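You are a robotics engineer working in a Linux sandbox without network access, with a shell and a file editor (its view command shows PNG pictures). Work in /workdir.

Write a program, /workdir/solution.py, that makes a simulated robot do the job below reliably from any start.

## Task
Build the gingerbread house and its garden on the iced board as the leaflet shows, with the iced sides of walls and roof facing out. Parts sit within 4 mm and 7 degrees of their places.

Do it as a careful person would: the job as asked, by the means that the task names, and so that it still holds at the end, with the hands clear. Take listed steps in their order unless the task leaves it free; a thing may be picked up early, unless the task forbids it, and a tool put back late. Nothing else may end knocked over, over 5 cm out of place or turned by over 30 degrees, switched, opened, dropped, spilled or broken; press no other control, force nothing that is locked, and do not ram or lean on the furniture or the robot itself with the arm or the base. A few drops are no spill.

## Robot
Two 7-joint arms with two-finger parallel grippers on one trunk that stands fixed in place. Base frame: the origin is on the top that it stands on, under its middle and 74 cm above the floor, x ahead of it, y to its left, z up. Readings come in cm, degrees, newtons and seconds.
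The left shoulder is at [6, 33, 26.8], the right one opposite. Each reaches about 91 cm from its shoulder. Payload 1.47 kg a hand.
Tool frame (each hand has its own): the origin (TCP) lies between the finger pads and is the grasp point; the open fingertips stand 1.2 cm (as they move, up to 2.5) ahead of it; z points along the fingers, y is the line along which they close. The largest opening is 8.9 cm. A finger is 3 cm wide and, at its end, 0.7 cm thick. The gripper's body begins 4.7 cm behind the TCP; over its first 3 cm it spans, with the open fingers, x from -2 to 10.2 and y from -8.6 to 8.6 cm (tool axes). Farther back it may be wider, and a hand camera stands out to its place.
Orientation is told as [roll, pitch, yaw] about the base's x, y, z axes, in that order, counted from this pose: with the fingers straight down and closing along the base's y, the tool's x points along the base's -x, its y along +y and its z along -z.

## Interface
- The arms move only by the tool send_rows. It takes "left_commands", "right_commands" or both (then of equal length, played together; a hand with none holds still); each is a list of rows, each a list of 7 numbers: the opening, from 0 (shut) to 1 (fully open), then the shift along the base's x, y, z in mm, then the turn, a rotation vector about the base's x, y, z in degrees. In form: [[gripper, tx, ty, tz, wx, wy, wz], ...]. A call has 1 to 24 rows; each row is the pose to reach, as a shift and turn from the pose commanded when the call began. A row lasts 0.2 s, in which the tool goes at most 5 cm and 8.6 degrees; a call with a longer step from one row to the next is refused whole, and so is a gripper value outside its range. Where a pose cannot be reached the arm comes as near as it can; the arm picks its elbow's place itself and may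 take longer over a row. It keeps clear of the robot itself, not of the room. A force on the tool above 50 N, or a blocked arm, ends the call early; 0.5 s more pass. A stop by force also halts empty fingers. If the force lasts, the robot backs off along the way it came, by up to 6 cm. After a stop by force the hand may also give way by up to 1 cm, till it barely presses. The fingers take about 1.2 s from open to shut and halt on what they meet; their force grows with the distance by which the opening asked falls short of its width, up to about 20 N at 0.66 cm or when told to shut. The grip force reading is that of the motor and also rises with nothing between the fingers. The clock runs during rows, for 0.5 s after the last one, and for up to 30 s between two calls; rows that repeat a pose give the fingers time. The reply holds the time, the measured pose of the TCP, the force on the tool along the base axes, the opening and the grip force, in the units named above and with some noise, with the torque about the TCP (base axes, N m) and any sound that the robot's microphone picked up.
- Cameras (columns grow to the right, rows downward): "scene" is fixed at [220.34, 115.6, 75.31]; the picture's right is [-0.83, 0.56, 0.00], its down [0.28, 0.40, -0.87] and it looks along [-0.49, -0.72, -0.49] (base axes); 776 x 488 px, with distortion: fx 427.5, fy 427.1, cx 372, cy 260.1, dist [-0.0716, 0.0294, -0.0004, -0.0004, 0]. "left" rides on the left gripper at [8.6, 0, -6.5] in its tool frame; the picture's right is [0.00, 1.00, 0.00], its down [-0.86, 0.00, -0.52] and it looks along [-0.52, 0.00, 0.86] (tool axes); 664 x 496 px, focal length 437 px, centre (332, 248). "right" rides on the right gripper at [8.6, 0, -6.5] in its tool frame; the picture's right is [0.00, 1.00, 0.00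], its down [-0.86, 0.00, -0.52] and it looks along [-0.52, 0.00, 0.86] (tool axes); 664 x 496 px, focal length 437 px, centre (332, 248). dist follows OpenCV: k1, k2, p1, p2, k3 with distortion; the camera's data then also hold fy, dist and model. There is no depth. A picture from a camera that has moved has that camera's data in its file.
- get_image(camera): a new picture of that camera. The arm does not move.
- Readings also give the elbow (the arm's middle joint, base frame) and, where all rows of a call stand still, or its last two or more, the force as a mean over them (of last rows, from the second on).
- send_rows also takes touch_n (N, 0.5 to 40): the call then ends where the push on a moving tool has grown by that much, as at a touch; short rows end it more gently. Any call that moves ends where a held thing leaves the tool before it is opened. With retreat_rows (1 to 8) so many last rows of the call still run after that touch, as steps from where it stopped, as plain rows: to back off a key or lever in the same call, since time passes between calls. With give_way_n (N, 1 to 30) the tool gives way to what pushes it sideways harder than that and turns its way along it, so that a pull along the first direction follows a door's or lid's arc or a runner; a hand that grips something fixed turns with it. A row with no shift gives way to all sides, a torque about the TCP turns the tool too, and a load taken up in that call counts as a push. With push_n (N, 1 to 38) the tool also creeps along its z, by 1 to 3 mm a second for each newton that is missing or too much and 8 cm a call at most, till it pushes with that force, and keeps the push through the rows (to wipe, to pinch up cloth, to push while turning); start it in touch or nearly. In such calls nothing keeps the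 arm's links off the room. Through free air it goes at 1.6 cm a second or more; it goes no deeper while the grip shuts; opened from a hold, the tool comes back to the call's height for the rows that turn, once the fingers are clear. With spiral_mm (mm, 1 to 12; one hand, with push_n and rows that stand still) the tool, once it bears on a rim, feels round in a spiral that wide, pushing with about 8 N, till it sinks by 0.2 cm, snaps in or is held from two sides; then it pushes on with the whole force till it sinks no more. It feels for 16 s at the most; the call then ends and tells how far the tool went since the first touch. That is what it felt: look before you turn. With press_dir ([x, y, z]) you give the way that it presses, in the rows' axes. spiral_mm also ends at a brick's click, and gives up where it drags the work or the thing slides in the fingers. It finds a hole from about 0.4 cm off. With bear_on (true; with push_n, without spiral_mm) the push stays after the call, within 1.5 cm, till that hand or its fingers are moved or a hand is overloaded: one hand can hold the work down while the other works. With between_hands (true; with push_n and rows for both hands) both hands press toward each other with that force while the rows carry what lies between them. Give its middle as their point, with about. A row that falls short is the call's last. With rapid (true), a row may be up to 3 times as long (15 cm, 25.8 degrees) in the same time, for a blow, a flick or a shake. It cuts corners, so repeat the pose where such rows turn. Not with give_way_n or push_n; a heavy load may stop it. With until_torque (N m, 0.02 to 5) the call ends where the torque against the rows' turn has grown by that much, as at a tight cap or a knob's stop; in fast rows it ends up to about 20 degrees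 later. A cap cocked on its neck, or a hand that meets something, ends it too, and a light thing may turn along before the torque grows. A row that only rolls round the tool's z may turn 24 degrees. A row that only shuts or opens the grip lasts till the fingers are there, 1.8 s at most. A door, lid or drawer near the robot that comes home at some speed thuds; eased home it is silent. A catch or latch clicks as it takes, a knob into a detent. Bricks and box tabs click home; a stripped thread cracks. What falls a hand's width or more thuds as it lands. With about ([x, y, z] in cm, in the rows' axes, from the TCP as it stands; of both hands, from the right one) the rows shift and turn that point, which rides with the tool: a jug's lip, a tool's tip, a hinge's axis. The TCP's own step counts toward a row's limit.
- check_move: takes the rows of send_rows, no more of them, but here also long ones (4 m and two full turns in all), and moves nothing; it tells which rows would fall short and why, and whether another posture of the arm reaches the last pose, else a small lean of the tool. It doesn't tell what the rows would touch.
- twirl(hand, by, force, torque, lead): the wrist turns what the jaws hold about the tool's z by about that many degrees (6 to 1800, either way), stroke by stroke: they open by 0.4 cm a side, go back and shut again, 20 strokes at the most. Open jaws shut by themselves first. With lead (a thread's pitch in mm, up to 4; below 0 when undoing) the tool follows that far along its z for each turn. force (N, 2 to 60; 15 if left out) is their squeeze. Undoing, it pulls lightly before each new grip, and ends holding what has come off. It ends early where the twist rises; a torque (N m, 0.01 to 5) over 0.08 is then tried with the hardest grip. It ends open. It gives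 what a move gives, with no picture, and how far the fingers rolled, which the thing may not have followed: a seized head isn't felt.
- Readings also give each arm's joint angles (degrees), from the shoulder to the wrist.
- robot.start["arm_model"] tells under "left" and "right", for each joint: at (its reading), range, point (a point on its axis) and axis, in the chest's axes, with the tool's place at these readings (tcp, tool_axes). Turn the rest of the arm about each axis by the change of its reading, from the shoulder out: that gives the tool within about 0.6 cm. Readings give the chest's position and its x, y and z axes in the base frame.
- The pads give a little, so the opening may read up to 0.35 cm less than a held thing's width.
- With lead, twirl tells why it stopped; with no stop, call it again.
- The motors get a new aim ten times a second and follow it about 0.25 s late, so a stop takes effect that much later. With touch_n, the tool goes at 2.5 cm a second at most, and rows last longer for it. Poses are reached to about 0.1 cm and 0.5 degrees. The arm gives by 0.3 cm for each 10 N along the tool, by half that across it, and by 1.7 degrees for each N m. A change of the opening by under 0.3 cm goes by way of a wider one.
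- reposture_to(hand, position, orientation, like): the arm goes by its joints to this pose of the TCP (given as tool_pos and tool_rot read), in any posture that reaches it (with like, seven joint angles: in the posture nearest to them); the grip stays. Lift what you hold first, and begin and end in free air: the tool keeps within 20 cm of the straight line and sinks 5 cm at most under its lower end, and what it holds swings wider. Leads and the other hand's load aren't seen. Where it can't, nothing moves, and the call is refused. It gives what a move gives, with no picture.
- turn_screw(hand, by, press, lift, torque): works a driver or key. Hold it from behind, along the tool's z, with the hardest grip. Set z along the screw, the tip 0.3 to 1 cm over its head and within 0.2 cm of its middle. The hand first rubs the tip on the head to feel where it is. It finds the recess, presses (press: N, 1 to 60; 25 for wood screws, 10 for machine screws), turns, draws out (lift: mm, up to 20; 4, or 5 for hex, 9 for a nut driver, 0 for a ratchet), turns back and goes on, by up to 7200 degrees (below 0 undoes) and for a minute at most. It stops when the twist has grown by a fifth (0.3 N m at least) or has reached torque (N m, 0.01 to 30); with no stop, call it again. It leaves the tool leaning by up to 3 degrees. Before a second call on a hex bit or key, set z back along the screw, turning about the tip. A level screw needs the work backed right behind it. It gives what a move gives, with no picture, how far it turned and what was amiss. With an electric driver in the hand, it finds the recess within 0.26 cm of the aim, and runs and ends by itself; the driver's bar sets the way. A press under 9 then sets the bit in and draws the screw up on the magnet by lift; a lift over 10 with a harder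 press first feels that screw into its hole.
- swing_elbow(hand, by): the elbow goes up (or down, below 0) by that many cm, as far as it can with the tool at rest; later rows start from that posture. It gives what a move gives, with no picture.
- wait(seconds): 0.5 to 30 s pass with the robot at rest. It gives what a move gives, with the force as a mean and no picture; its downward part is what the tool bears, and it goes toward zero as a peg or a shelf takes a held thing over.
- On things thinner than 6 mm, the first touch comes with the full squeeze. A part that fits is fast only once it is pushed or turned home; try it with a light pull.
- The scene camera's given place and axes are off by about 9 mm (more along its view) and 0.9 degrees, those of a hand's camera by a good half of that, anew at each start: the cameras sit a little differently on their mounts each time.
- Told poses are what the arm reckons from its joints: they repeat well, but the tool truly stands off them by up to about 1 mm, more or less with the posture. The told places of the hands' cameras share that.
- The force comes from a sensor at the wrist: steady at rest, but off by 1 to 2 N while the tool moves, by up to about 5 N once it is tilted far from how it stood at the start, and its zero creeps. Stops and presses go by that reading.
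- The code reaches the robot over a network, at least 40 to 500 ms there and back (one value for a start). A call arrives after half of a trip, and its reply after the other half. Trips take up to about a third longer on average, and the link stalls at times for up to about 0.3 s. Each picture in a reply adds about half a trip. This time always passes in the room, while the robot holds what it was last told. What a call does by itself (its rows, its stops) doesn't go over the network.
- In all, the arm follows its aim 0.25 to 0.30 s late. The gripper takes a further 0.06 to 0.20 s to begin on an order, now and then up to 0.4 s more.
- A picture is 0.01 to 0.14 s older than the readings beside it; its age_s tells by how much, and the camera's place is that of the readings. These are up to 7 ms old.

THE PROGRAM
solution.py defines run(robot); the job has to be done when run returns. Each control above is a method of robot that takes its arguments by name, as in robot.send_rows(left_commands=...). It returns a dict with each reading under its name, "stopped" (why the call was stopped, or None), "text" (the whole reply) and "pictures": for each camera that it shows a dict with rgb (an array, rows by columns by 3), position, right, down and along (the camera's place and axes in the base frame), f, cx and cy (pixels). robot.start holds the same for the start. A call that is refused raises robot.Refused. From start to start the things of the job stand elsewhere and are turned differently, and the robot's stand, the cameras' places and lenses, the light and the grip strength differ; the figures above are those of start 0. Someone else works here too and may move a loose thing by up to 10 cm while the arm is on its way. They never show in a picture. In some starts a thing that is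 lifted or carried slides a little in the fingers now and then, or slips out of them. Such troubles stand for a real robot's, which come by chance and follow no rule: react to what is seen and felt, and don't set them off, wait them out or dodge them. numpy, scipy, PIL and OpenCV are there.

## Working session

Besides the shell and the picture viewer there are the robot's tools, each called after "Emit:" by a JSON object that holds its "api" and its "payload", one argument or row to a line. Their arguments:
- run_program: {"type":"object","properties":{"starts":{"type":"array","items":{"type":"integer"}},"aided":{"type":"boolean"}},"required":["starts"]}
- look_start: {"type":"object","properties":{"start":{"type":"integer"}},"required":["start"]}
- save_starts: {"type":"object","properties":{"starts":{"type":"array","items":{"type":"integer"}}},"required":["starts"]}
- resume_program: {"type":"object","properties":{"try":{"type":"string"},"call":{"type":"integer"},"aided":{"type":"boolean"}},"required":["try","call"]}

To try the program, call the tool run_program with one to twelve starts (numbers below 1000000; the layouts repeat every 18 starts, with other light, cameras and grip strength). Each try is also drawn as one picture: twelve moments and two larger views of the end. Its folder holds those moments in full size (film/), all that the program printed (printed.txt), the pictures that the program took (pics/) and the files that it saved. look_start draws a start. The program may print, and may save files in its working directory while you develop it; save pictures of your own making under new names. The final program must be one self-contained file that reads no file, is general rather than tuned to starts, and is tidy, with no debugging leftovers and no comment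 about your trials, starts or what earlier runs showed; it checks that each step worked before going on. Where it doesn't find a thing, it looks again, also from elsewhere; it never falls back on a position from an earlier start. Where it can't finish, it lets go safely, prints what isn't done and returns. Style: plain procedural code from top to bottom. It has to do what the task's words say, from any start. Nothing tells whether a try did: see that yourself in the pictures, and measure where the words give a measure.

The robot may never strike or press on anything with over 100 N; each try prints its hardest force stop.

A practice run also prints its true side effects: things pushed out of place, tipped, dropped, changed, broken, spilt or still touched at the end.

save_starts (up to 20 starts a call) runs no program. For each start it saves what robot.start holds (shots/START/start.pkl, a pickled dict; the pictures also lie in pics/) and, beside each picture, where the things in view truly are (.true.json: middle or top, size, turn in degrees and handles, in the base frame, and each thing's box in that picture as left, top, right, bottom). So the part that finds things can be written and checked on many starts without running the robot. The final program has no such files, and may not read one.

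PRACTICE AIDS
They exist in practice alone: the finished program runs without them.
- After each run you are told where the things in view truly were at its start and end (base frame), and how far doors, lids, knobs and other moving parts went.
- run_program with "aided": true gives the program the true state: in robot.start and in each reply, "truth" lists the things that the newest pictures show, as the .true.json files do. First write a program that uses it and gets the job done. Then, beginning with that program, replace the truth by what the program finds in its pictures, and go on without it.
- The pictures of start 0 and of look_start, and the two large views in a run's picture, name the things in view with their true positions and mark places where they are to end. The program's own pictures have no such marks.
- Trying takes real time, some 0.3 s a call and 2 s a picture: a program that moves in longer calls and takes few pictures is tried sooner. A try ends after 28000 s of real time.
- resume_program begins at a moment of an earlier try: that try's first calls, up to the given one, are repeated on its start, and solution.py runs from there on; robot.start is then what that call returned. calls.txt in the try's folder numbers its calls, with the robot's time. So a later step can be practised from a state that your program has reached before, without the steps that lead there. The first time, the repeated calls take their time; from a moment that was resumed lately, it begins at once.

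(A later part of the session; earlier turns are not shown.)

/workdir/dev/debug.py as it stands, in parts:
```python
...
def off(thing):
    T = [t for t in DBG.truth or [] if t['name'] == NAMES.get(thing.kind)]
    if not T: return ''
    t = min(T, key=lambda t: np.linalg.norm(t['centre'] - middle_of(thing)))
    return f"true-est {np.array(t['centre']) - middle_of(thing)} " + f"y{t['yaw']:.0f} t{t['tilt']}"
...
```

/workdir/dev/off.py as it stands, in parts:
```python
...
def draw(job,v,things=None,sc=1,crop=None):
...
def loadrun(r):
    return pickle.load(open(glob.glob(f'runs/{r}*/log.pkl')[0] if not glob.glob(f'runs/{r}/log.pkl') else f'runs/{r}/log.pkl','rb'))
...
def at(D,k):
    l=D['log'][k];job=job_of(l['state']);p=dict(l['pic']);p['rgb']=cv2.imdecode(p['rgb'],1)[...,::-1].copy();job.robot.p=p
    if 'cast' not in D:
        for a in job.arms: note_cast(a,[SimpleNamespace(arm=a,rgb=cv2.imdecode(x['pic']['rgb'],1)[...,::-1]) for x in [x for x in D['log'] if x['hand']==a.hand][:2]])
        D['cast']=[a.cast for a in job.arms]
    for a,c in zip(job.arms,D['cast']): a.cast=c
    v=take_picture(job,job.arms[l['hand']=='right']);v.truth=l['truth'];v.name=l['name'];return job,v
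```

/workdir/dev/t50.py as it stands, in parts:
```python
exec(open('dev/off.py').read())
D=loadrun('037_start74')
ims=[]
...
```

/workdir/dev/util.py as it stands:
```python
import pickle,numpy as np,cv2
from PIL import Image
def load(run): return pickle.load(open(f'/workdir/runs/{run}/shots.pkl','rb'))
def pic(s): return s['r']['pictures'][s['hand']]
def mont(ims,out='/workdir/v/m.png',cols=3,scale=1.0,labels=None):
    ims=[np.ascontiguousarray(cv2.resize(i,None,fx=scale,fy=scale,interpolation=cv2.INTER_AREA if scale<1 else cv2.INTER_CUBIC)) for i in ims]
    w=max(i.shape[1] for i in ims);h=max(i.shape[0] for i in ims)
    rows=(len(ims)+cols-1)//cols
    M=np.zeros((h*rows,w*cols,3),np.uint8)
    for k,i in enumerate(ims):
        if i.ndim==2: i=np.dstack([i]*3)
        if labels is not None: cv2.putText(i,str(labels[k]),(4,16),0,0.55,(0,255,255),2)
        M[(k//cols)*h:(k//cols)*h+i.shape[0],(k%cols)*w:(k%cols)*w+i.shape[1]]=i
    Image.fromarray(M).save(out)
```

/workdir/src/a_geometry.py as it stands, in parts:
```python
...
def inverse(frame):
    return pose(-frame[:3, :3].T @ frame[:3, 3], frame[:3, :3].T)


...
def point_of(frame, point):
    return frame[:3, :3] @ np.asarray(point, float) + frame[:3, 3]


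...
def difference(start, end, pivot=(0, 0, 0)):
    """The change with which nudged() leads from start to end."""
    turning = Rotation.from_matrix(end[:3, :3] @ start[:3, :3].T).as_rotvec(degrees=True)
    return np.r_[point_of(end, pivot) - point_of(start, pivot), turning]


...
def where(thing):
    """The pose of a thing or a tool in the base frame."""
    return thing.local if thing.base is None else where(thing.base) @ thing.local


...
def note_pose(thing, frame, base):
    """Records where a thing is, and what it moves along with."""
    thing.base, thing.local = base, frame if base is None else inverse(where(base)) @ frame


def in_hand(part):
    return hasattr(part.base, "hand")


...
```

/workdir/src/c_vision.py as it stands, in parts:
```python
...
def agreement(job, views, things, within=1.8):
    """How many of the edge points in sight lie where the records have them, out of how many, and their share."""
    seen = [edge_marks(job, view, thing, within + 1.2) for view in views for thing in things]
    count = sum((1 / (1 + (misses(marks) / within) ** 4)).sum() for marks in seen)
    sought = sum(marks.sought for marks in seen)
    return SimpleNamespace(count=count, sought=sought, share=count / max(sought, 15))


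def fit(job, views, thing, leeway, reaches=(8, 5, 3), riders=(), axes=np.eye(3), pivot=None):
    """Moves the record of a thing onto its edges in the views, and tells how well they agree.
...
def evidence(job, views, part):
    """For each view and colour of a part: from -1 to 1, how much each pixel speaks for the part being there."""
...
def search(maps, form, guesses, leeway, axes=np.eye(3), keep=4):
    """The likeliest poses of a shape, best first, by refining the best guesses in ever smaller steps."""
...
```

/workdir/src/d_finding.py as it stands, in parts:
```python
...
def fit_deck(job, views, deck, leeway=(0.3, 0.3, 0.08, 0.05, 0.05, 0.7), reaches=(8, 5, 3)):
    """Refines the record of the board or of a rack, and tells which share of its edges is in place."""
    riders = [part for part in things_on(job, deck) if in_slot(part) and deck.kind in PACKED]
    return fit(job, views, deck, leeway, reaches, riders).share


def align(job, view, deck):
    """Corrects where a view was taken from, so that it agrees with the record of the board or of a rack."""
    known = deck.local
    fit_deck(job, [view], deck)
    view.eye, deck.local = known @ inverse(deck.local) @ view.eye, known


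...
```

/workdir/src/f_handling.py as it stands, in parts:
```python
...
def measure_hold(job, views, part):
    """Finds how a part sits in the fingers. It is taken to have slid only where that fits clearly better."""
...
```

View /workdir/v/m.png

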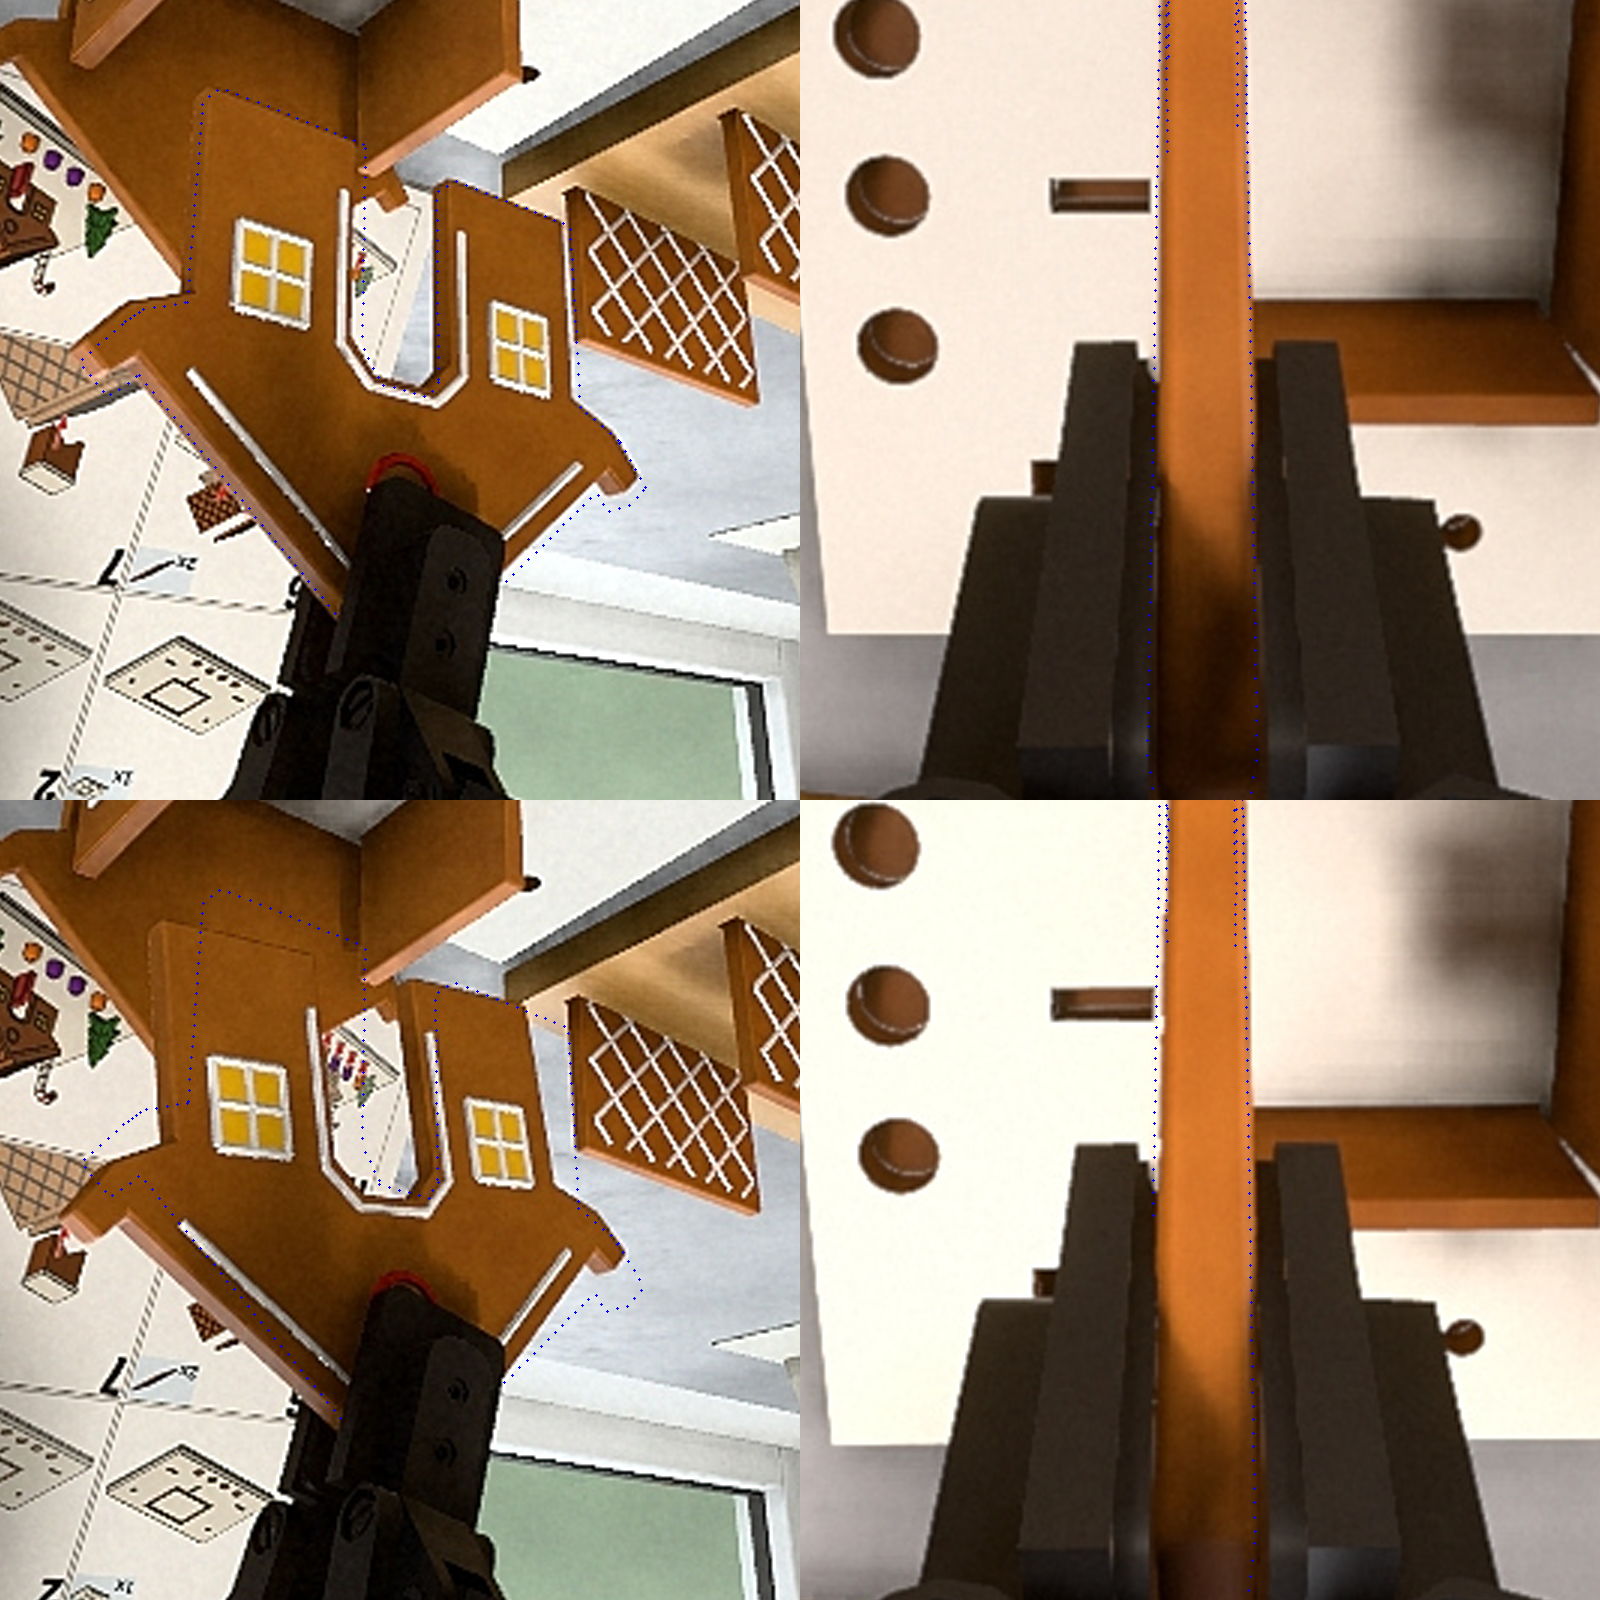

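```bash
cd /workdir && cat src/d_finding.py && cat dev/debug.py
```

```text
# ---------------------------------------------------------------- looking

SURVEY_SPOTS = [[(50, -42), (45, -10), (22, -8), (48, 15), (48, 46), (24, 52), (16, 12)],
                [(60, 55), (30, 32), (60, 20), (60, -15), (28, -28), (35, -55)]]
NOWHERE = shift(40, 30, -50)    # the record of a part that has not been found


def arms_by_nearness(job, spot):
    return sorted(job.arms, key=lambda arm: np.linalg.norm(arm.points[0, :2] - spot[:2]))


def look_at(job, arm, spot, distances, slants, worth=lambda eye: 0.0):
    """Takes a picture of a spot from a side that is worth it and easy to reach; None if there is none."""
    options = []
    for (rank, distance), slant, yaw in product(enumerate(distances), slants, range(0, 360, 20)):
        eye = turn(Z, yaw) @ turn(Y, 31 - slant) @ DOWN @ arm.mount
        eye[:3, 3] = spot - distance * eye[:3, 2]
        cost = rank + abs(slant - slants[0]) / 12 - worth(eye)
        options += [(cost + abs(roll) / 40, eye @ turn(Z, roll) @ inverse(arm.mount))
                    for roll in ((0, 60, -60) if slant > 40 else (0,))]
    reachable = []
    for cost, tool in sorted(options, key=lambda option: option[0]):
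        posture = best_posture(job, arm, tool, arm.posture) if len(reachable) < 12 else None
        if posture is not None and moving_clearance(job, arm, [posture]).min() > 1.6:
            effort = awkwardness(arm, posture)[0] / 2 + np.abs(posture - arm.posture).max() / 100
            reachable.append((cost + effort, posture))
    for _, posture in sorted(reachable, key=lambda option: option[0]):
        if travel(job, arm, posture):
            return take_picture(job, arm)
    return None


def look_alone(job, spot, *how):
    """The same with whichever arm can do it, while the other one keeps out of the way."""
    for arm in arms_by_nearness(job, spot):
        make_way_for(job, arm)
        view = look_at(job, arm, spot, *how)
        if view is not None:
            return view
    return None


def look_anew(job, views):
    return [take_picture(job, view.arm) for view in views]


def look_round(job, spots, slants=(0, 15, 31)):
    views = [look_alone(job, np.r_[spot, 0], (52,), slants) for spot in spots]
    return [view for view in views if view is not None]


def share_in_sight(job, eye, part, hands=()):
    points = carry(where(part), part.shape.facets.points[::6])
    return 1 - hidden(eye, points, [*things_but(job, part), *hands]).mean()


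def stands_in_deck(part):
    return getattr(part.base, "kind", None) in DECKS and part.local[2, 2] > 0.95 and part.local[2, 3] < DECK - 0.5


def in_slot(part):
    """Whether a flat part stands in a slot of a rack or of the board, which fixes its pose there."""
    return stands_in_deck(part) and part.shape.high[1] < 0.4


def fit_deck(job, views, deck, leeway=(0.3, 0.3, 0.08, 0.05, 0.05, 0.7), reaches=(8, 5, 3)):
    """Refines the record of the board or of a rack, and tells which share of its edges is in place."""
    riders = [part for part in things_on(job, deck) if in_slot(part) and deck.kind in PACKED]
    return fit(job, views, deck, leeway, reaches, riders).share


def align(job, view, deck):
    """Corrects where a view was taken from, so that it agrees with the record of the board or of a rack."""
    known = deck.local
    fit_deck(job, [view], deck)
    view.eye, deck.local = known @ inverse(deck.local) @ view.eye, known


def note_large_things(job, views, kinds, strictness=1.0):
    """Records those of the large things that the views show. True if they show all."""
    for kind in kinds:
        pattern, least = PATTERNS[kind][0], PATTERNS[kind][1] * strictness
        score, frame = locate(views, pattern, near=locate(views, pattern)[1])
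        if score > least and kind in job.large:
            job.large[kind].local = frame
        elif score > least:
            job.large[kind] = add_thing(job, kind, frame)
            if kind == "leaflet":
                add_thing(job, "room", np.eye(4), job.large[kind])
    for arm in job.arms if "leaflet" in job.large else []:
        arm.swing = free_swing(job, arm)
    return all(kind in job.large for kind in kinds)


def roll_and_look(job, arm, angles):
    return [take_picture(job, arm) for angle in angles if travel(job, arm, np.r_[arm.posture[:6], angle])]


def calibrate_over_board(job, arm, survey_views):
    make_way_for(job, arm)
    middle, views = middle_of(job.board) * (1, 1, 0), [view for view in survey_views if view.arm is arm]
    for drawn_in, height in product((0, 4, 8, 12), (19, 24)):
        spot = middle + height * Z + drawn_in * unit((arm.points[0] - middle) * (1, 1, 0))
        postures = [best_posture(job, arm, pose(spot) @ turn(Z, yaw) @ DOWN) for yaw in range(0, 360, 90)]
        postures = sorted((q for q in postures if q is not None), key=lambda q: q[6])
        if postures and travel(job, arm, postures[0]):
            views += roll_and_look(job, arm, (-110, 0, 110))
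            if calibrate(job, arm, views):
                return True
    return False


def survey(job):
    """Finds the leaflet, the board and the racks, and calibrates the cameras. Gives the views, or None."""
    views = []
    for arm in job.arms:
        glide(job, arm, shift(z=max(0, 35 - where(arm)[2, 3])) @ where(arm), step=4)
        eyes = {roll: tool_at(arm, np.r_[arm.posture[:6], roll]) @ arm.mount for roll in range(-160, 161, 20)}
        views += roll_and_look(job, arm, [max(eyes, key=lambda roll: point_of(inverse(eyes[roll]), 15 * X)[2])])
        glide(job, arm, shift(z=4) @ where(arm) @ turn(Y, -20))
        views.append(take_picture(job, arm))
        note_cast(arm, views)
    note_large_things(job, views, ["leaflet"])
    for spots, strictness in zip(SURVEY_SPOTS, (1.0, 0.75)):
        views += look_round(job, spots)
        if note_large_things(job, views, PATTERNS, strictness):
            break
    if not all(kind in job.large for kind in DECKS):
        return None
    job.board = job.large["board"]
    if not all(calibrate_over_board(job, arm, views) for arm in job.arms):
        return None
    for view in views:
        view.eye = view.told @ view.arm.mount_error
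    note_large_things(job, views, ["leaflet"])
    for kind, parts in PACKED.items():
        rack = job.large[kind]
        for part, *spot in parts:
            add_thing(job, part, pose(spot), rack)
        fit(job, views, rack, (1.5, 1.5, 0.02, 0.01, 0.01, 3), (14, 8, 5, 3), things_on(job, rack))
    add_thing(job, "clutter", where(job.large["house rack"]))
    for view in views:
        note_background(job, view)
    return views


# ---------------------------------------------------------------- finding loose parts

SIDES_UP = [np.eye(4), turn(X, 90), turn(X, -90), turn(Y, 90), turn(Y, -90), turn(X, 180)]


def ground(job, spot):
    """The height of the surface under a spot."""
    decks = [job.large[kind] for kind in DECKS]
    return DECK if clearance(np.array([[spot[0], spot[1], DECK / 2, 0]]), decks, table=False) < 0 else 0.0


def resting(form, spot, attitude, height):
    """The pose of a shape that rests in this attitude at a height, with its middle over a spot."""
    lowest = carry(attitude, form.corners)[:, 2].min()
    return pose(np.r_[spot[:2] - point_of(attitude, form.middle)[:2], height - lowest]) @ attitude


def sightings(job, views, part):
    """Where the views show something like the part that nothing else accounts for: scores and poses."""
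    form, found = part.shape, []
    colour = "stripes" if part.kind == "cane" else form.pieces[0].colour
    heights = [np.ptp(carry(side, form.corners)[:, 2]) for side in SIDES_UP]
    attitudes = [turn(Z, yaw) @ side for side, height in zip(SIDES_UP, heights) if height < 1.8 * min(heights)
                 for yaw in range(0, 360, 15)]
    offsets = pose(np.r_[[(0, 0, 0)], ring(1.3, count=6), ring(2.6, count=12)], np.tile(np.eye(3), (19, 1, 1)))
    for view in views:
        maps = evidence(job, [view], part)
        mask = np.uint8((colour_map(view, colour) > 0.6) & (morph(np.abs(maps[0][2]), cv2.MORPH_ERODE, 5) > 0))
        _, _, stats, middles = cv2.connectedComponentsWithStats(morph(mask, cv2.MORPH_CLOSE, 15))
        for blob in np.argsort(-stats[1:, cv2.CC_STAT_AREA])[:8] + 1:
            height = ground(job, on_plane(view, middles[blob], 2))
            spot = on_plane(view, middles[blob], 1 + height)
            if stats[blob, cv2.CC_STAT_AREA] >= 10 and -5 < spot[0] < 85 and abs(spot[1]) < 90:
                level = np.array([resting(form, spot, attitude, height) for attitude in attitudes])
                guesses = (offsets[:, None] @ level).reshape(-1, 4, 4)
                found += search(maps, form, guesses, (0.6, 0.6, 0.2, 3, 3, 10), keep=2)[:1]
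    return sorted((entry for entry in found if entry[0] > 0.25), key=lambda entry: -entry[0])


def pin_down(job, views, part):
    """Finds the full pose of a part in views from different sides, near its record. True if it is there."""
    if len(views) < 2:
        return False
    form, maps, rough = part.shape, evidence(job, views, part), middle_of(part)
    tumbles = np.c_[np.zeros((500, 3)), Rotation.random(500, random_state=0).as_rotvec(degrees=True)]
    starts = [where(part)]
    for view in views:
        for _, frame in sightings(job, [view], part):
            ray = point_of(frame, form.middle) - view.eye[:3, 3]
            if np.linalg.norm(point_of(frame, form.middle) - rough) < 8:
                at_depths = np.array([pose(ray * rise / ray[2]) @ frame for rise in np.arange(-2.4, 2.5, 0.3)])
                starts.append(at_depths[np.argmax(likeness(maps, form, at_depths))])
    tumbled = np.concatenate([nudged(start, tumbles, form.middle) for start in starts[:4]])
    results = []
    for _, frame in (search(maps, form, starts, (0.3, 0.3, 0.3, 5, 5, 5), keep=2)
                     + search(maps, form, tumbled, (0.7, 0.7, 0.7, 15, 15, 15), keep=8)[:3]):
        note_pose(part, frame, part.base)
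        agreeing = fit(job, views, part, (0.4, 0.4, 0.4, 8, 8, 8), (6, 4, 3, 3)).share
        results.append((agreeing, likeness(maps, form, where(part)[None])[0], where(part)))
    agreeing, alike, frame = max(results, key=lambda result: result[0] * result[1])
    note_pose(part, frame, part.base)
    (fit_in_hole if hole_under(job, part) else settle)(job, views, part)
    return agreeing > 0.55 and alike > (0.24 if part.kind == "chimney" else 0.33)


def level_attitudes(part):
    """The attitudes near its record in which a part can rest on a level surface. A gumdrop's ends look much alike."""
    axes = where(part)[:3, :3]
    if "gumdrop" in part.kind:
        return [turn(Z, angle_about(Z, Y, axes[:, 2])) @ side for side in SIDES_UP[:3]]
    up = axes @ np.round(axes[2] * 0.6)
    if up[2] < 0.95:
        return []
    return [turn(unit(np.cross(up, Z)), np.degrees(np.arccos(min(up[2], 1)))) @ pose(axes=axes)]


def hole_under(job, part):
    """The deck in which a cane stands and the bottom of its hole, or None."""
    for kind, holes in CANE_HOLES.items():
        for foot in carry(where(job.large[kind]), [(x, y, SLOT_FLOOR) for x, y, _ in holes]):
            if part.kind == "cane" and where(part)[2, 2] > 0.95 and np.linalg.norm(where(part)[:3, 3] - foot) < 1.3:
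                return job.large[kind], foot
    return None


def fit_in_hole(job, views, cane):
    """Finds which way a cane leans in its hole, and tells how well the views agree."""
    (deck, foot), results = hole_under(job, cane), []
    upright = pose(foot) @ turn(Z, angle_about(Z, X, where(cane)[:3, 0]))
    for lean in np.r_[[(0, 0, 0)], ring(5.5, count=6)]:
        note_pose(cane, nudged(upright, np.r_[0, 0, 0, lean], Z), deck)
        results.append((fit(job, views, cane, (0.05, 0.05, 0.02, 2, 2, 3), (8, 5, 3), pivot=Z), cane.local))
    seen, cane.local = max(results, key=lambda result: result[0].count)
    return seen


def settle(job, views, part):
    """Makes the record of a part exactly level, unless the views agree clearly better with a tilt."""
    frame, middle, form, results = where(part), middle_of(part), part.shape, []
    tilted = agreement(job, views, [part], 2.5)
    for attitude in level_attitudes(part):
        levels = [resting(form, middle, attitude, height) for height in (0, DECK)]
        note_pose(part, min(levels, key=lambda level: apart(frame, level, form.middle)[0]), part.base)
        fit(job, views, part, (0.3, 0.3, 0.01, 0.05, 0.05, 5), (6, 4, 3))
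        results.append((agreement(job, views, [part], 1.2).share, where(part)))
    if results:
        note_pose(part, max(results, key=lambda result: result[0])[1], part.base)
        nearly = close_to(frame, where(part), 0.3, 5, form.middle) or frame[2, 2] < -0.9
        if not nearly and agreement(job, views, [part], 2.5).count < 0.88 * tilted.count:
            note_pose(part, frame, part.base)


def look_closely(job, thing, distances=(25, 33, 42), slants=(25, 12, 38)):
    """Views of a thing from two sides, as far as they can be had."""
    views = []

    def worth(eye):
        spread = min([np.linalg.norm(eye[:3, 2] - view.eye[:3, 2]) for view in views] + [0.7])
        return 8 * share_in_sight(job, eye, thing) + 12 * spread

    for _ in range(2):
        views += filter(None, [look_alone(job, middle_of(thing), distances, slants, worth)])
    return views


def track_down(job, part, views):
    """Pins a loose part down in close views. If they only hint at it, it adds views from lower down."""
    found = pin_down(job, views, part)
    if not found and agreement(job, views, [part]).share > 0.1:
        found = pin_down(job, views + look_closely(job, part, (33, 42), (50, 42, 33)), part)
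    return found


def find(job, part, views):
    """Finds a loose part in the views or, failing that, by looking round again. True if it is found."""
    for spots in [[]] + SURVEY_SPOTS:
        views, tried = look_round(job, spots, (22, 10, 31)) if spots else views, []
        note_pose(part, NOWHERE, None)
        for _, frame in sightings(job, views, part):
            if len(tried) < 4 and not any(close_to(frame, other, 3, 180, part.shape.middle) for other in tried):
                tried.append(frame)
                note_pose(part, frame, None)
                if track_down(job, part, look_closely(job, part)):
                    return True
    note_pose(part, NOWHERE, None)
    return False


def find_deck_again(job, deck):
    """Looks for the board or a rack round about its record, in case it was moved."""
    views = look_round(job, [middle_of(deck)[:2] + (0, aside) for aside in (-7, 7)])
    if fit_deck(job, views, deck) < 0.4 and note_large_things(job, views, [deck.kind]):
        fit_deck(job, views, deck, (1.5, 1.5, 0.02, 0.01, 0.01, 3), (14, 8, 5, 3))


def find_again(job, part):
    """Looks for a part whose record is in doubt: where it was, then round about. True if it is found."""
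    if part.local is NOWHERE:
        return find(job, part, [])
    if getattr(part.base, "kind", None) in DECKS:
        find_deck_again(job, part.base)
    spot, views = middle_of(part), look_closely(job, part)
    if in_slot(part) and agreement(job, views, [part], 4).share > 0.5:
        return True
    note_pose(part, where(part), None)
    return track_down(job, part, views) or find(job, part, look_round(job, [spot[:2]]))


# ======== debug add-on
import pickle, time, traceback, sys
np.set_printoptions(precision=2, suppress=True, linewidth=200)
DBG = SimpleNamespace(job=None, t=0, truth=None, log=[], out=[], t0=time.time(), n=0, skip=False, failed=[], legs=[], cpu=0)
NAMES = {'back gable':'gable with window','front gable':'gable with doorway','wall':'side wall cookie','roof':'roof cookie','door':'red door cookie','chimney':'chimney cookie','tree foot':'tree cookie with a foot','tree tip':'tree cookie with a tip','cane':'candy cane','board':'iced board','purple gumdrop':'gumdrop','orange gumdrop':'gumdrop'}
def say(*a):
    DBG.out.append(f"[{DBG.n} {DBG.t:.0f}s/{time.time()-DBG.t0:.0f} p{len(DBG.log)-1}] " + ' '.join(f'{x:.2f}' if isinstance(x, (float, np.floating)) else str(x) for x in a))
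def off(thing):
    T = [t for t in DBG.truth or [] if t['name'] == NAMES.get(thing.kind)]
    if not T: return ''
    t = min(T, key=lambda t: np.linalg.norm(t['centre'] - middle_of(thing)))
    return f"true-est {np.array(t['centre']) - middle_of(thing)} " + f"y{t['yaw']:.0f} t{t['tilt']}"
def state(job):
    idx = lambda b: None if b is None else b.hand if hasattr(b, 'hand') else [k for k, t in enumerate(job.things) if t is b][0]
    return dict(things=[(t.kind, t.local.copy(), idx(t.base), t.place and t.place.name, t.lost) for t in job.things], arms=[dict(vars(a)) for a in job.arms])
def wrap(name, show):
    f = globals()[name]
    def g(*a, **k):
        t = time.process_time(); r = f(*a, **k); t = time.process_time() - t
        m = show(r, *a, **k)
        if m is not None: say(name, *m, *([f'cpu {t:.1f}'] if t > 1 else []))
        return r
    globals()[name] = g
_fit = fit
def fit(job, views, thing, *a, **k):
    s = where(thing); r = _fit(job, views, thing, *a, **k); who = sys._getframe(1).f_code.co_name
    if who not in ('calibrate', 'pin_down', 'measure_hold', 'fit_in_hole'): say('  fit', who, thing.kind, [v.k for v in views], f'{r.count:.0f}/{r.sought}', difference(s, where(thing), thing.shape.middle), off(thing))
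    return r
_tp = take_picture
def take_picture(job, arm):
    v = _tp(job, arm); v.k = len(DBG.log); DBG.job = job
    p = dict(DBG.pic); p['rgb'] = cv2.imencode('.jpg', p['rgb'][..., ::-1], [cv2.IMWRITE_JPEG_QUALITY, 97, cv2.IMWRITE_JPEG_SAMPLING_FACTOR, cv2.IMWRITE_JPEG_SAMPLING_FACTOR_444])[1]
    DBG.log.append(dict(name=sys._getframe(1).f_code.co_name, hand=arm.hand, pic=p, truth=DBG.truth, state=state(job), n=DBG.n))
    return v
wrap('locate', lambda r, views, p, near=None: None if near is not None else (r[0], r[1][:2, 3], angle_about(Z, X, r[1][:3, 0])))
wrap('calibrate', lambda r, job, arm, v: (arm.hand, r, difference(np.eye(4), arm.mount_error), off(job.board)))
wrap('travel', lambda r, job, arm, q: None if r else ('FAILED', arm.hand, arm.posture, q))
wrap('look_at', lambda r, job, arm, spot, *a: None if r else ('NO VIEW', arm.hand, spot))
wrap('pin_down', lambda r, job, v, p: (p.kind, r, middle_of(p), where(p)[2, :3], off(p)))
wrap('next_move', lambda m, job, p, s, *a: ('=====', s[0].name, *((m.spot.name or m.spot.base + str(m.spot.lift), m.arm.hand, 'w', m.hold.width, m.hold.cost, m.cost, m.total, 'gap', m.gap, m.release, 'hover', m.hover) if m else ['NONE'])))
wrap('take', lambda r, job, m: (r, m.arm.squeeze, off(m.part)))
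wrap('push_home', lambda r, job, m, tool: (r, difference(tool @ m.part.local, where(m.part))[:3]))
wrap('sits_right', lambda r, job, p, s, v: (r, off(p)))
wrap('still_there', lambda r, job, v, p: None if r else (r, off(p)))
wrap('reach_round', lambda r, job, m: None if r else (r, off(m.part)))
wrap('find', lambda r, job, p, v: (p.kind, 'LOST') if not r else None)
wrap('find_again', lambda r, job, p: (p.kind, r, off(p)))
wrap('line_up', lambda r, job, a, t, p, w: (w @ difference(t, where(a), p)[:3] * 100,))
wrap('fit_in_hole', lambda r, job, v, p: ([x.k for x in v], f'{r.count:.0f}/{r.sought}', where(p)[2, :2] * 57.3, angle_about(Z, X, where(p)[:3, 0]), off(p)))
wrap('meets_side', lambda r, job, a: (r,))
wrap('inspect', lambda r, job: ())
wrap('holding', lambda r, job, a: None if r else (r, a.gap, a.squeeze))
_ag = agreement
def agreement(job, views, things, *a):
    r = _ag(job, views, things, *a); who = sys._getframe(1).f_code.co_name
    if who != 'fit': say('  agree', who, things[0].kind, [v.k for v in views], f'{r.count:.0f}/{r.sought}')
    return r
_grip = grip
def grip(job, move):
    n = DBG.n; DBG.goes = []; r = _grip(job, move); arm = move.arm; say('  grip', r, 'calls', DBG.n - n, arm.gap, arm.asked_gap, arm.squeeze, '|', *DBG.goes); return r
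_sg = set_gap
def set_gap(job, arm, gap):
    f, closing = arm.force, gap < arm.asked_gap; _sg(job, arm, gap); p = (arm.force - f) @ where(arm)[:3, 1]
    if closing and sys._getframe(1).f_code.co_name == 'grip': DBG.goes.append(f'{arm.squeeze:.0f}' + (f'({p:+.1f})' if abs(p) > .4 else '') + (' recentred' if abs(p) > .9 and gap < .9 and gap > .55 else '') + (' LATCH' if arm.squeeze > 9 and arm.gap < .9 else ''))
_mh = measure_hold
def measure_hold(job, views, part):
    s = part.local; r = _mh(job, views, part); r = [_ag(job, [v], [part]) for v in views]; say('  hold', [v.k for v in views], *[f'{x.count:.0f}/{x.sought}' for x in r], difference(s, part.local)[[0, 2, 4]], off(part)); return r
_fill = fill
def fill(job, spot):
    if DBG.skip and spot.kind in ('roof', 'chimney') or spot.name in DBG.failed: return True
    r = _fill(job, spot); say('FILL', spot.name, r)
    if not r: print('FAILED', spot.name); DBG.skip = True; DBG.failed.append(spot.name)
    return True
wrap('put', lambda r, job, m: (r, off(m.part)))
_run = run
def run(robot):
    def spy(name):
        f = getattr(robot, name)
        def g(**k):
            DBG.n += 1
            if name == 'reposture_to' and DBG.job: DBG.legs.append(dict(n=DBG.n, k=len(DBG.log) - 1, hand=k['hand'], like=k['like'], q=[a.posture for a in DBG.job.arms], gap=[a.gap for a in DBG.job.arms], t0=DBG.t + min(time.process_time() - DBG.cpu, 30), end=None))
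            try: r = f(**k)
            except robot.Refused as e: say('REFUSED', name, str(e)[:150]); raise
            DBG.t = r.get('time_s', DBG.t + min(time.process_time() - DBG.cpu, 30)); DBG.cpu = time.process_time(); T = r.get('truth')
            if T: DBG.truth = T['things'] if isinstance(T, dict) else T
            if name == 'get_image': DBG.pic = r['pictures'][k['camera']]
            h = k.get('hand') or ('left' if 'left_commands' in k else 'right')
            extra = [l for l in r['text'].split('\n') if 'sound' in l.lower() or 'heard' in l.lower() or 'leant' in l]
            if r.get('stopped') or extra: say('    stop', name, h, r.get(h + '_tool_pos'), r.get(h + '_wrist_force'), r.get(h + '_finger_gap'), r.get(h + '_grasp_force'), str(r.get('stopped')).split(';')[0].replace('the force on the tool changed by as much as was asked', 'touch')[:140], extra or '')
            if name == 'reposture_to':
                if DBG.job: DBG.legs[-1].update(end=r[h + '_joint angles'], t1=DBG.t, stopped=r.get('stopped'))
                dq = np.abs(np.array(r[h + '_joint angles']) - k['like']).max()
                if dq > 15: say('    posture off', h, dq)
            return r
        setattr(robot, name, g)
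    for n in ('send_rows', 'reposture_to', 'get_image', 'wait'): spy(n)
    try: _run(robot)
    except Exception: say(traceback.format_exc()); print(traceback.format_exc()[-600:])
    say('END'); print(DBG.out[-1])
    open('log.txt', 'w').write('\n'.join(DBG.out) + '\n')
    pickle.dump(dict(legs=DBG.legs, log=DBG.log, end=DBG.job and state(DBG.job)), open('log.pkl', 'wb'))
```

```bash
cd /workdir && cat > dev/t51.py <<'EOF'
exec(open('dev/off.py').read())
D=loadrun('037_start74')
def pair_(a,b):
    job,v=at(D,a);j2,v2=at(D,b);v2.arm=job.arms[v2.arm.hand=='right'];return job,[v,v2]
for a,b in ((46,45),(47,48),(49,50),(51,52),(53,54)):
    job,views=pair_(a,b)
    part=[t for t in job.things if in_hand(t)][0]
    base=job.board
    fit_deck(job, views[:1], base)
    for view in views[1:]: align(job, view, base)
    s=part.local
    axes, known, pads = where(part.base)[:3, :3], where(part), point_of(inverse(part.local), Z)
    def rep(n,r):
        print('  ',n,f'{r.count:.0f}/{r.sought} {r.share:.2f}',[f'{x.count:.0f}/{x.sought}' for x in [agreement(job,[v],[part]) for v in views]],difference(s,part.local,pads),difference(s,part.local)[[0,2]])
    print(a,b,pads)
    plain = fit(job, views, part, (0.12, 0.04, 0.05, 0, 0.7, 0), (6, 4, 3), axes=axes);rep('plain',plain)
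    leeway=np.array([0.4, 0, 0.4, 0, 6, 0])
    for start in (known, search(evidence(job, views, part), part.shape, [known], 2 * leeway, axes)[0][1]):
        note_pose(part, start, part.base); rep(' start',agreement(job,views,[part]))
        result = fit(job, views, part, leeway * (0.4, 0, 0.4, 0, 1, 0), (10, 6, 4, 3), axes=axes, pivot=pads);rep('wide',result)
EOF
OMP_NUM_THREADS=1 python3 dev/t51.py
```

```text
46 45 [-0.13  0.    9.42]
   plain 216/276 0.78 ['122/139', '94/137'] [-0.19  0.   -0.01 -0.    0.7   0.  ] [-0.08  0.03]
    start 182/278 0.65 ['119/138', '63/140'] [-0. -0.  0.  0.  0.  0.] [0. 0.]
   wide 213/279 0.76 ['121/140', '91/139'] [-0.18 -0.    0.02 -0.    0.61  0.  ] [-0.08  0.05]
    start 119/266 0.45 ['94/129', '25/137'] [-1.53  0.    0.24 -0.    8.   -0.  ] [-0.25  0.52]
   wide 151/264 0.57 ['111/138', '40/126'] [-0.47  0.    0.4  -0.    0.52 -0.  ] [-0.39  0.42]
47 48 [-0.32 -0.    9.46]
   plain 214/275 0.78 ['122/135', '93/140'] [ 0.03 -0.05  0.02  0.    0.11 -0.  ] [0.05 0.03]
    start 165/271 0.61 ['92/133', '73/138'] [ 0. -0.  0.  0. -0. -0.] [0. 0.]
   wide 177/275 0.64 ['88/135', '89/140'] [ 0.1  -0.    0.11  0.    0.18  0.  ] [0.13 0.12]
    start 133/276 0.48 ['87/142', '47/134'] [-0.2   0.    0.4   0.    3.53 -0.  ] [0.36 0.55]
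   wide 170/270 0.63 ['85/137', '85/133'] [ 0.16  0.    0.3   0.    0.15 -0.  ] [0.18 0.31]
49 50 [-0.29  0.05  9.48]
   plain 194/276 0.70 ['116/138', '77/138'] [ 0.09  0.04  0.18 -0.   -1.28 -0.  ] [-0.11  0.12]
    start 175/280 0.63 ['107/139', '68/141'] [ 0.  0.  0. -0. -0. -0.] [ 0. -0.]
   wide 188/278 0.67 ['104/140', '84/138'] [ 0.11  0.    0.25 -0.   -1.4  -0.  ] [-0.11  0.18]
    start 153/279 0.55 ['107/141', '46/138'] [-0.19  0.    0.15  0.    2.49 -0.  ] [0.21 0.26]
   wide 189/277 0.68 ['104/140', '85/137'] [ 0.11  0.    0.25  0.   -1.41 -0.  ] [-0.12  0.18]
51 52 [-0.15  0.01  9.62]
   plain 127/190 0.67 ['113/137', '14/53'] [ 0.01  0.02  0.11 -0.   -0.67  0.  ] [-0.09  0.08]
    start 120/183 0.65 ['107/129', '13/54'] [ 0. -0. -0. -0. -0. -0.] [ 0. -0.]
   wide 145/168 0.86 ['106/109', '38/59'] [ 0.26 -0.   -0.29 -0.   -8.74 -0.  ] [-1.11 -0.81]
    start 106/152 0.70 ['90/101', '16/51'] [-0.59 -0.   -0.78 -0.   -3.79  0.  ] [-1.2  -0.98]
   wide 142/167 0.85 ['103/107', '39/60'] [ 0.17 -0.   -0.4  -0.   -7.61  0.  ] [-1.03 -0.85]
53 54 [-0.15  0.01  9.62]
   plain 142/269 0.53 ['116/137', '26/132'] [-0.17  0.04  0.01  0.    0.86 -0.  ] [-0.03  0.05]
    start 118/272 0.43 ['91/139', '27/133'] [ 0. -0.  0. -0.  0.  0.] [0. 0.]
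   wide 159/267 0.60 ['88/120', '71/147'] [ 0.12 -0.   -0.04 -0.   -7.61 -0.  ] [-1.08 -0.49]
    start 101/264 0.38 ['76/109', '25/155'] [-0.32 -0.   -0.35 -0.   -8.91 -0.  ] [-1.71 -0.89]
   wide 168/269 0.63 ['90/118', '78/151'] [ 0.11 -0.   -0.15 -0.   -7.74 -0.  ] [-1.11 -0.6 ]
```

```bash
cd /workdir && cat > dev/t52.py <<'EOF'
exec(open('dev/off.py').read())
D=loadrun('037_start74')
def pair_(a,b):
    job,v=at(D,a);j2,v2=at(D,b);v2.arm=job.arms[v2.arm.hand=='right'];return job,[v,v2]
job,views=pair_(46,45)
part=[t for t in job.things if in_hand(t)][0]
fit_deck(job, views[:1], job.board)
for view in views[1:]: align(job, view, job.board)
s=part.local
axes, known, pads = where(part.base)[:3, :3], where(part), point_of(inverse(part.local), Z)
def rep(n,r):
    print('  ',n,f'{r.count:.0f}/{r.sought} {r.share:.2f}',[f'{x.count:.0f}/{x.sought}' for x in [agreement(job,[v],[part]) for v in views]],difference(s,part.local,pads),difference(s,part.local)[[0,2]])
measure_hold(job,views,part)
a=draw(job,views[1],[part],sc=3,crop=400);b=draw(job,views[0],[part],sc=3)[100:900,600:1400]
rep('free',fit(job, views, part, (0.3, 0.1, 0.3, 1, 3, 1), (6, 4, 3,3), axes=axes))
c=draw(job,views[1],[part],sc=3,crop=400);d=draw(job,views[0],[part],sc=3)[100:900,600:1400]
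cv2.imwrite('v/m.png',np.vstack([np.hstack([a,b]),np.hstack([c,d])])[...,::-1])
EOF
OMP_NUM_THREADS=1 python3 dev/t52.py; python3 - <<'EOF'
import json,glob,collections
S=collections.defaultdict(set)
for f in glob.glob('/workdir/shots/*/pics/*.true.json')+glob.glob('/workdir/shots/*/*.true.json'):
    d=json.load(open(f)); T=d['things'] if isinstance(d,dict) else d
    for t in T:
        if 'gable' in t['name']: S[t['name']].add(tuple(t['size']))
print(S)
EOF
for r in runs/03[367]_start*; do echo -n "$r: "; awk '/FILL right wall/{f=1;next} f&&/ hold /{printf "%s %s %s %s %s %s| ", $7,$8,$9,$10,$11,$12} /FILL gable with the door/{exit}' $r/log.txt; echo; done | cut -c1-220
```

```text
   free 207/271 0.76 ['125/133', '81/138'] [-0.25  0.03 -0.08  0.84  0.81  0.26] [-0.12 -0.05]
defaultdict(<class 'set'>, {'gable with doorway': {(14.2, 0.7, 11.2)}, 'gable with window': {(14.2, 0.7, 11.2)}})
runs/033_start56: 63/66 89/136 [-0.11 0.03 0.52] | 111/114 35/51 [ 0.03 -0.05 -0.32]| 
runs/033_start60: 73/78 77/137 [-0.2 0.08 -0.42] | 36/50 27/55 [-0. -0.05 -1.07] | 
runs/033_start61: 75/80 74/126 [0.05 0.05 0.74] | 46/50 28/49 [ 0.04 -0. -0.35]| 
runs/033_start64: 
runs/033_start65: 145/157 122/155 [ 0.14 -0.01 -0.12]| 144/156 125/157 [-0. -0.01 -0.05] | 93/99 80/87 [-0.01 0.03 0.1 ]| 
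runs/033_start68: 78/96 85/126 [0.11 0.04 1.05] | 80/100 81/129 [-0.1 0.02 -0.6 ]| 73/101 77/127 [ 0.05 -0.02 0.12]| 53/68 37/51 [-0.09 -0.05 -1.06] | 
runs/033_start69: 95/147 160/202 [-0.11 0.07 0.22] | 101/142 75/82 [0.09 0.03 0.26] | 
runs/033_start71: 123/153 138/177 [ 0.09 0.02 -0.14]| 103/154 64/76 [-0.02 0.05 -0.04] | 
runs/036_start72: 124/143 89/157 [0. 0.06 0.6 ]| 96/111 40/61 [-0.02 -0.01 -0.46] | 
runs/036_start75: 123/134 94/151 [0.01 0.01 0.34] | 125/130 96/154 [-0.02 -0.01 0.15] | 82/106 39/51 [ 0.05 -0.04 -0.62]| 
runs/036_start77: 142/159 98/152 [ 0.14 -0.03 -0.71]| 45/152 90/152 [-0.05 0.04 0.12] | 109/147 88/152 [ 0.05 -0.04 -0.13]| 95/128 34/50 [-0. 0.02 0.9 ]| 
runs/036_start78: 96/101 77/133 [-0.01 0.07 -0.45] | 62/65 35/48 [-0.02 -0.03 0.1 ]| 
runs/036_start80: 141/152 113/159 [-0.03 0.04 0.1 ]| 92/99 114/158 [ 0.06 -0.11 -0.28]| 96/166 47/71 [-0.05 0.03 0.57] | 
runs/036_start81: 133/157 100/155 [ 0.06 0.02 -0.68]| 150/157 36/51 [-0. -0.04 0.7 ]| 
runs/036_start85: 89/97 160/204 [0.25 0.07 0.26] | 70/76 62/70 [-0.07 -0.06 -0.35] | 
runs/036_start88: 39/162 158/192 [-0.03 -0.03 0.08] | 17/98 155/193 [-0.01 0.01 0.04] | 24/159 163/194 [ 0.03 -0.02 0.17]| 69/161 161/192 [-0.01 0.05 -0.32] | 14/101 161/194 [-0.03 -0.03 -0.09] | 40/79 67/79 [-0.08 0.03 
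runs/037_start73: 75/82 85/150 [ 0.13 0.06 -1.04]| 81/87 26/47 [-0.24 -0.01 -0.86] | 
runs/037_start74: 122/139 90/137 [-0.08 0.02 0.7 ]| 121/135 92/140 [0.05 0.02 0.11] | 116/138 78/138 [-0.11 0.12 -1.29] | 106/109 38/59 [-1.11 -0.81 -8.74] | 113/136 27/133 [-0.05 0.05 0.73] | 
runs/037_start76: 139/150 97/134 [-0.02 0.06 0.69] | 149/162 38/52 [-0.08 -0.07 -0.82] | 
runs/037_start79: 134/144 72/114 [ 0.06 -0. 0.72]| 138/149 35/48 [-0.04 -0.07 -0.93] | 
runs/037_start82: 133/142 106/144 [ 0.18 0.07 -0.05]| 116/123 47/65 [-0.1 0.02 -0.36] | 
runs/037_start84: 90/98 86/156 [ 0.09 0.09 -0.84]| 71/78 37/55 [-0.01 -0.06 0.48] | 
runs/037_start86: 137/146 68/96 [0.03 0.09 0.85] | 136/146 63/97 [0.08 0.03 0.23] | 135/144 65/97 [-0.11 -0.04 -1.01] | 135/144 60/98 [-0.04 0.05 0.08] | 135/144 67/97 [-0.03 -0.03 0.07] | 141/156 25/41 [ 0.07 -0.05 0.17
runs/037_start87: 138/151 138/158 [0.22 0.01 0.31] | 130/148 51/53 [ 0.01 0.09 -0.| 
```

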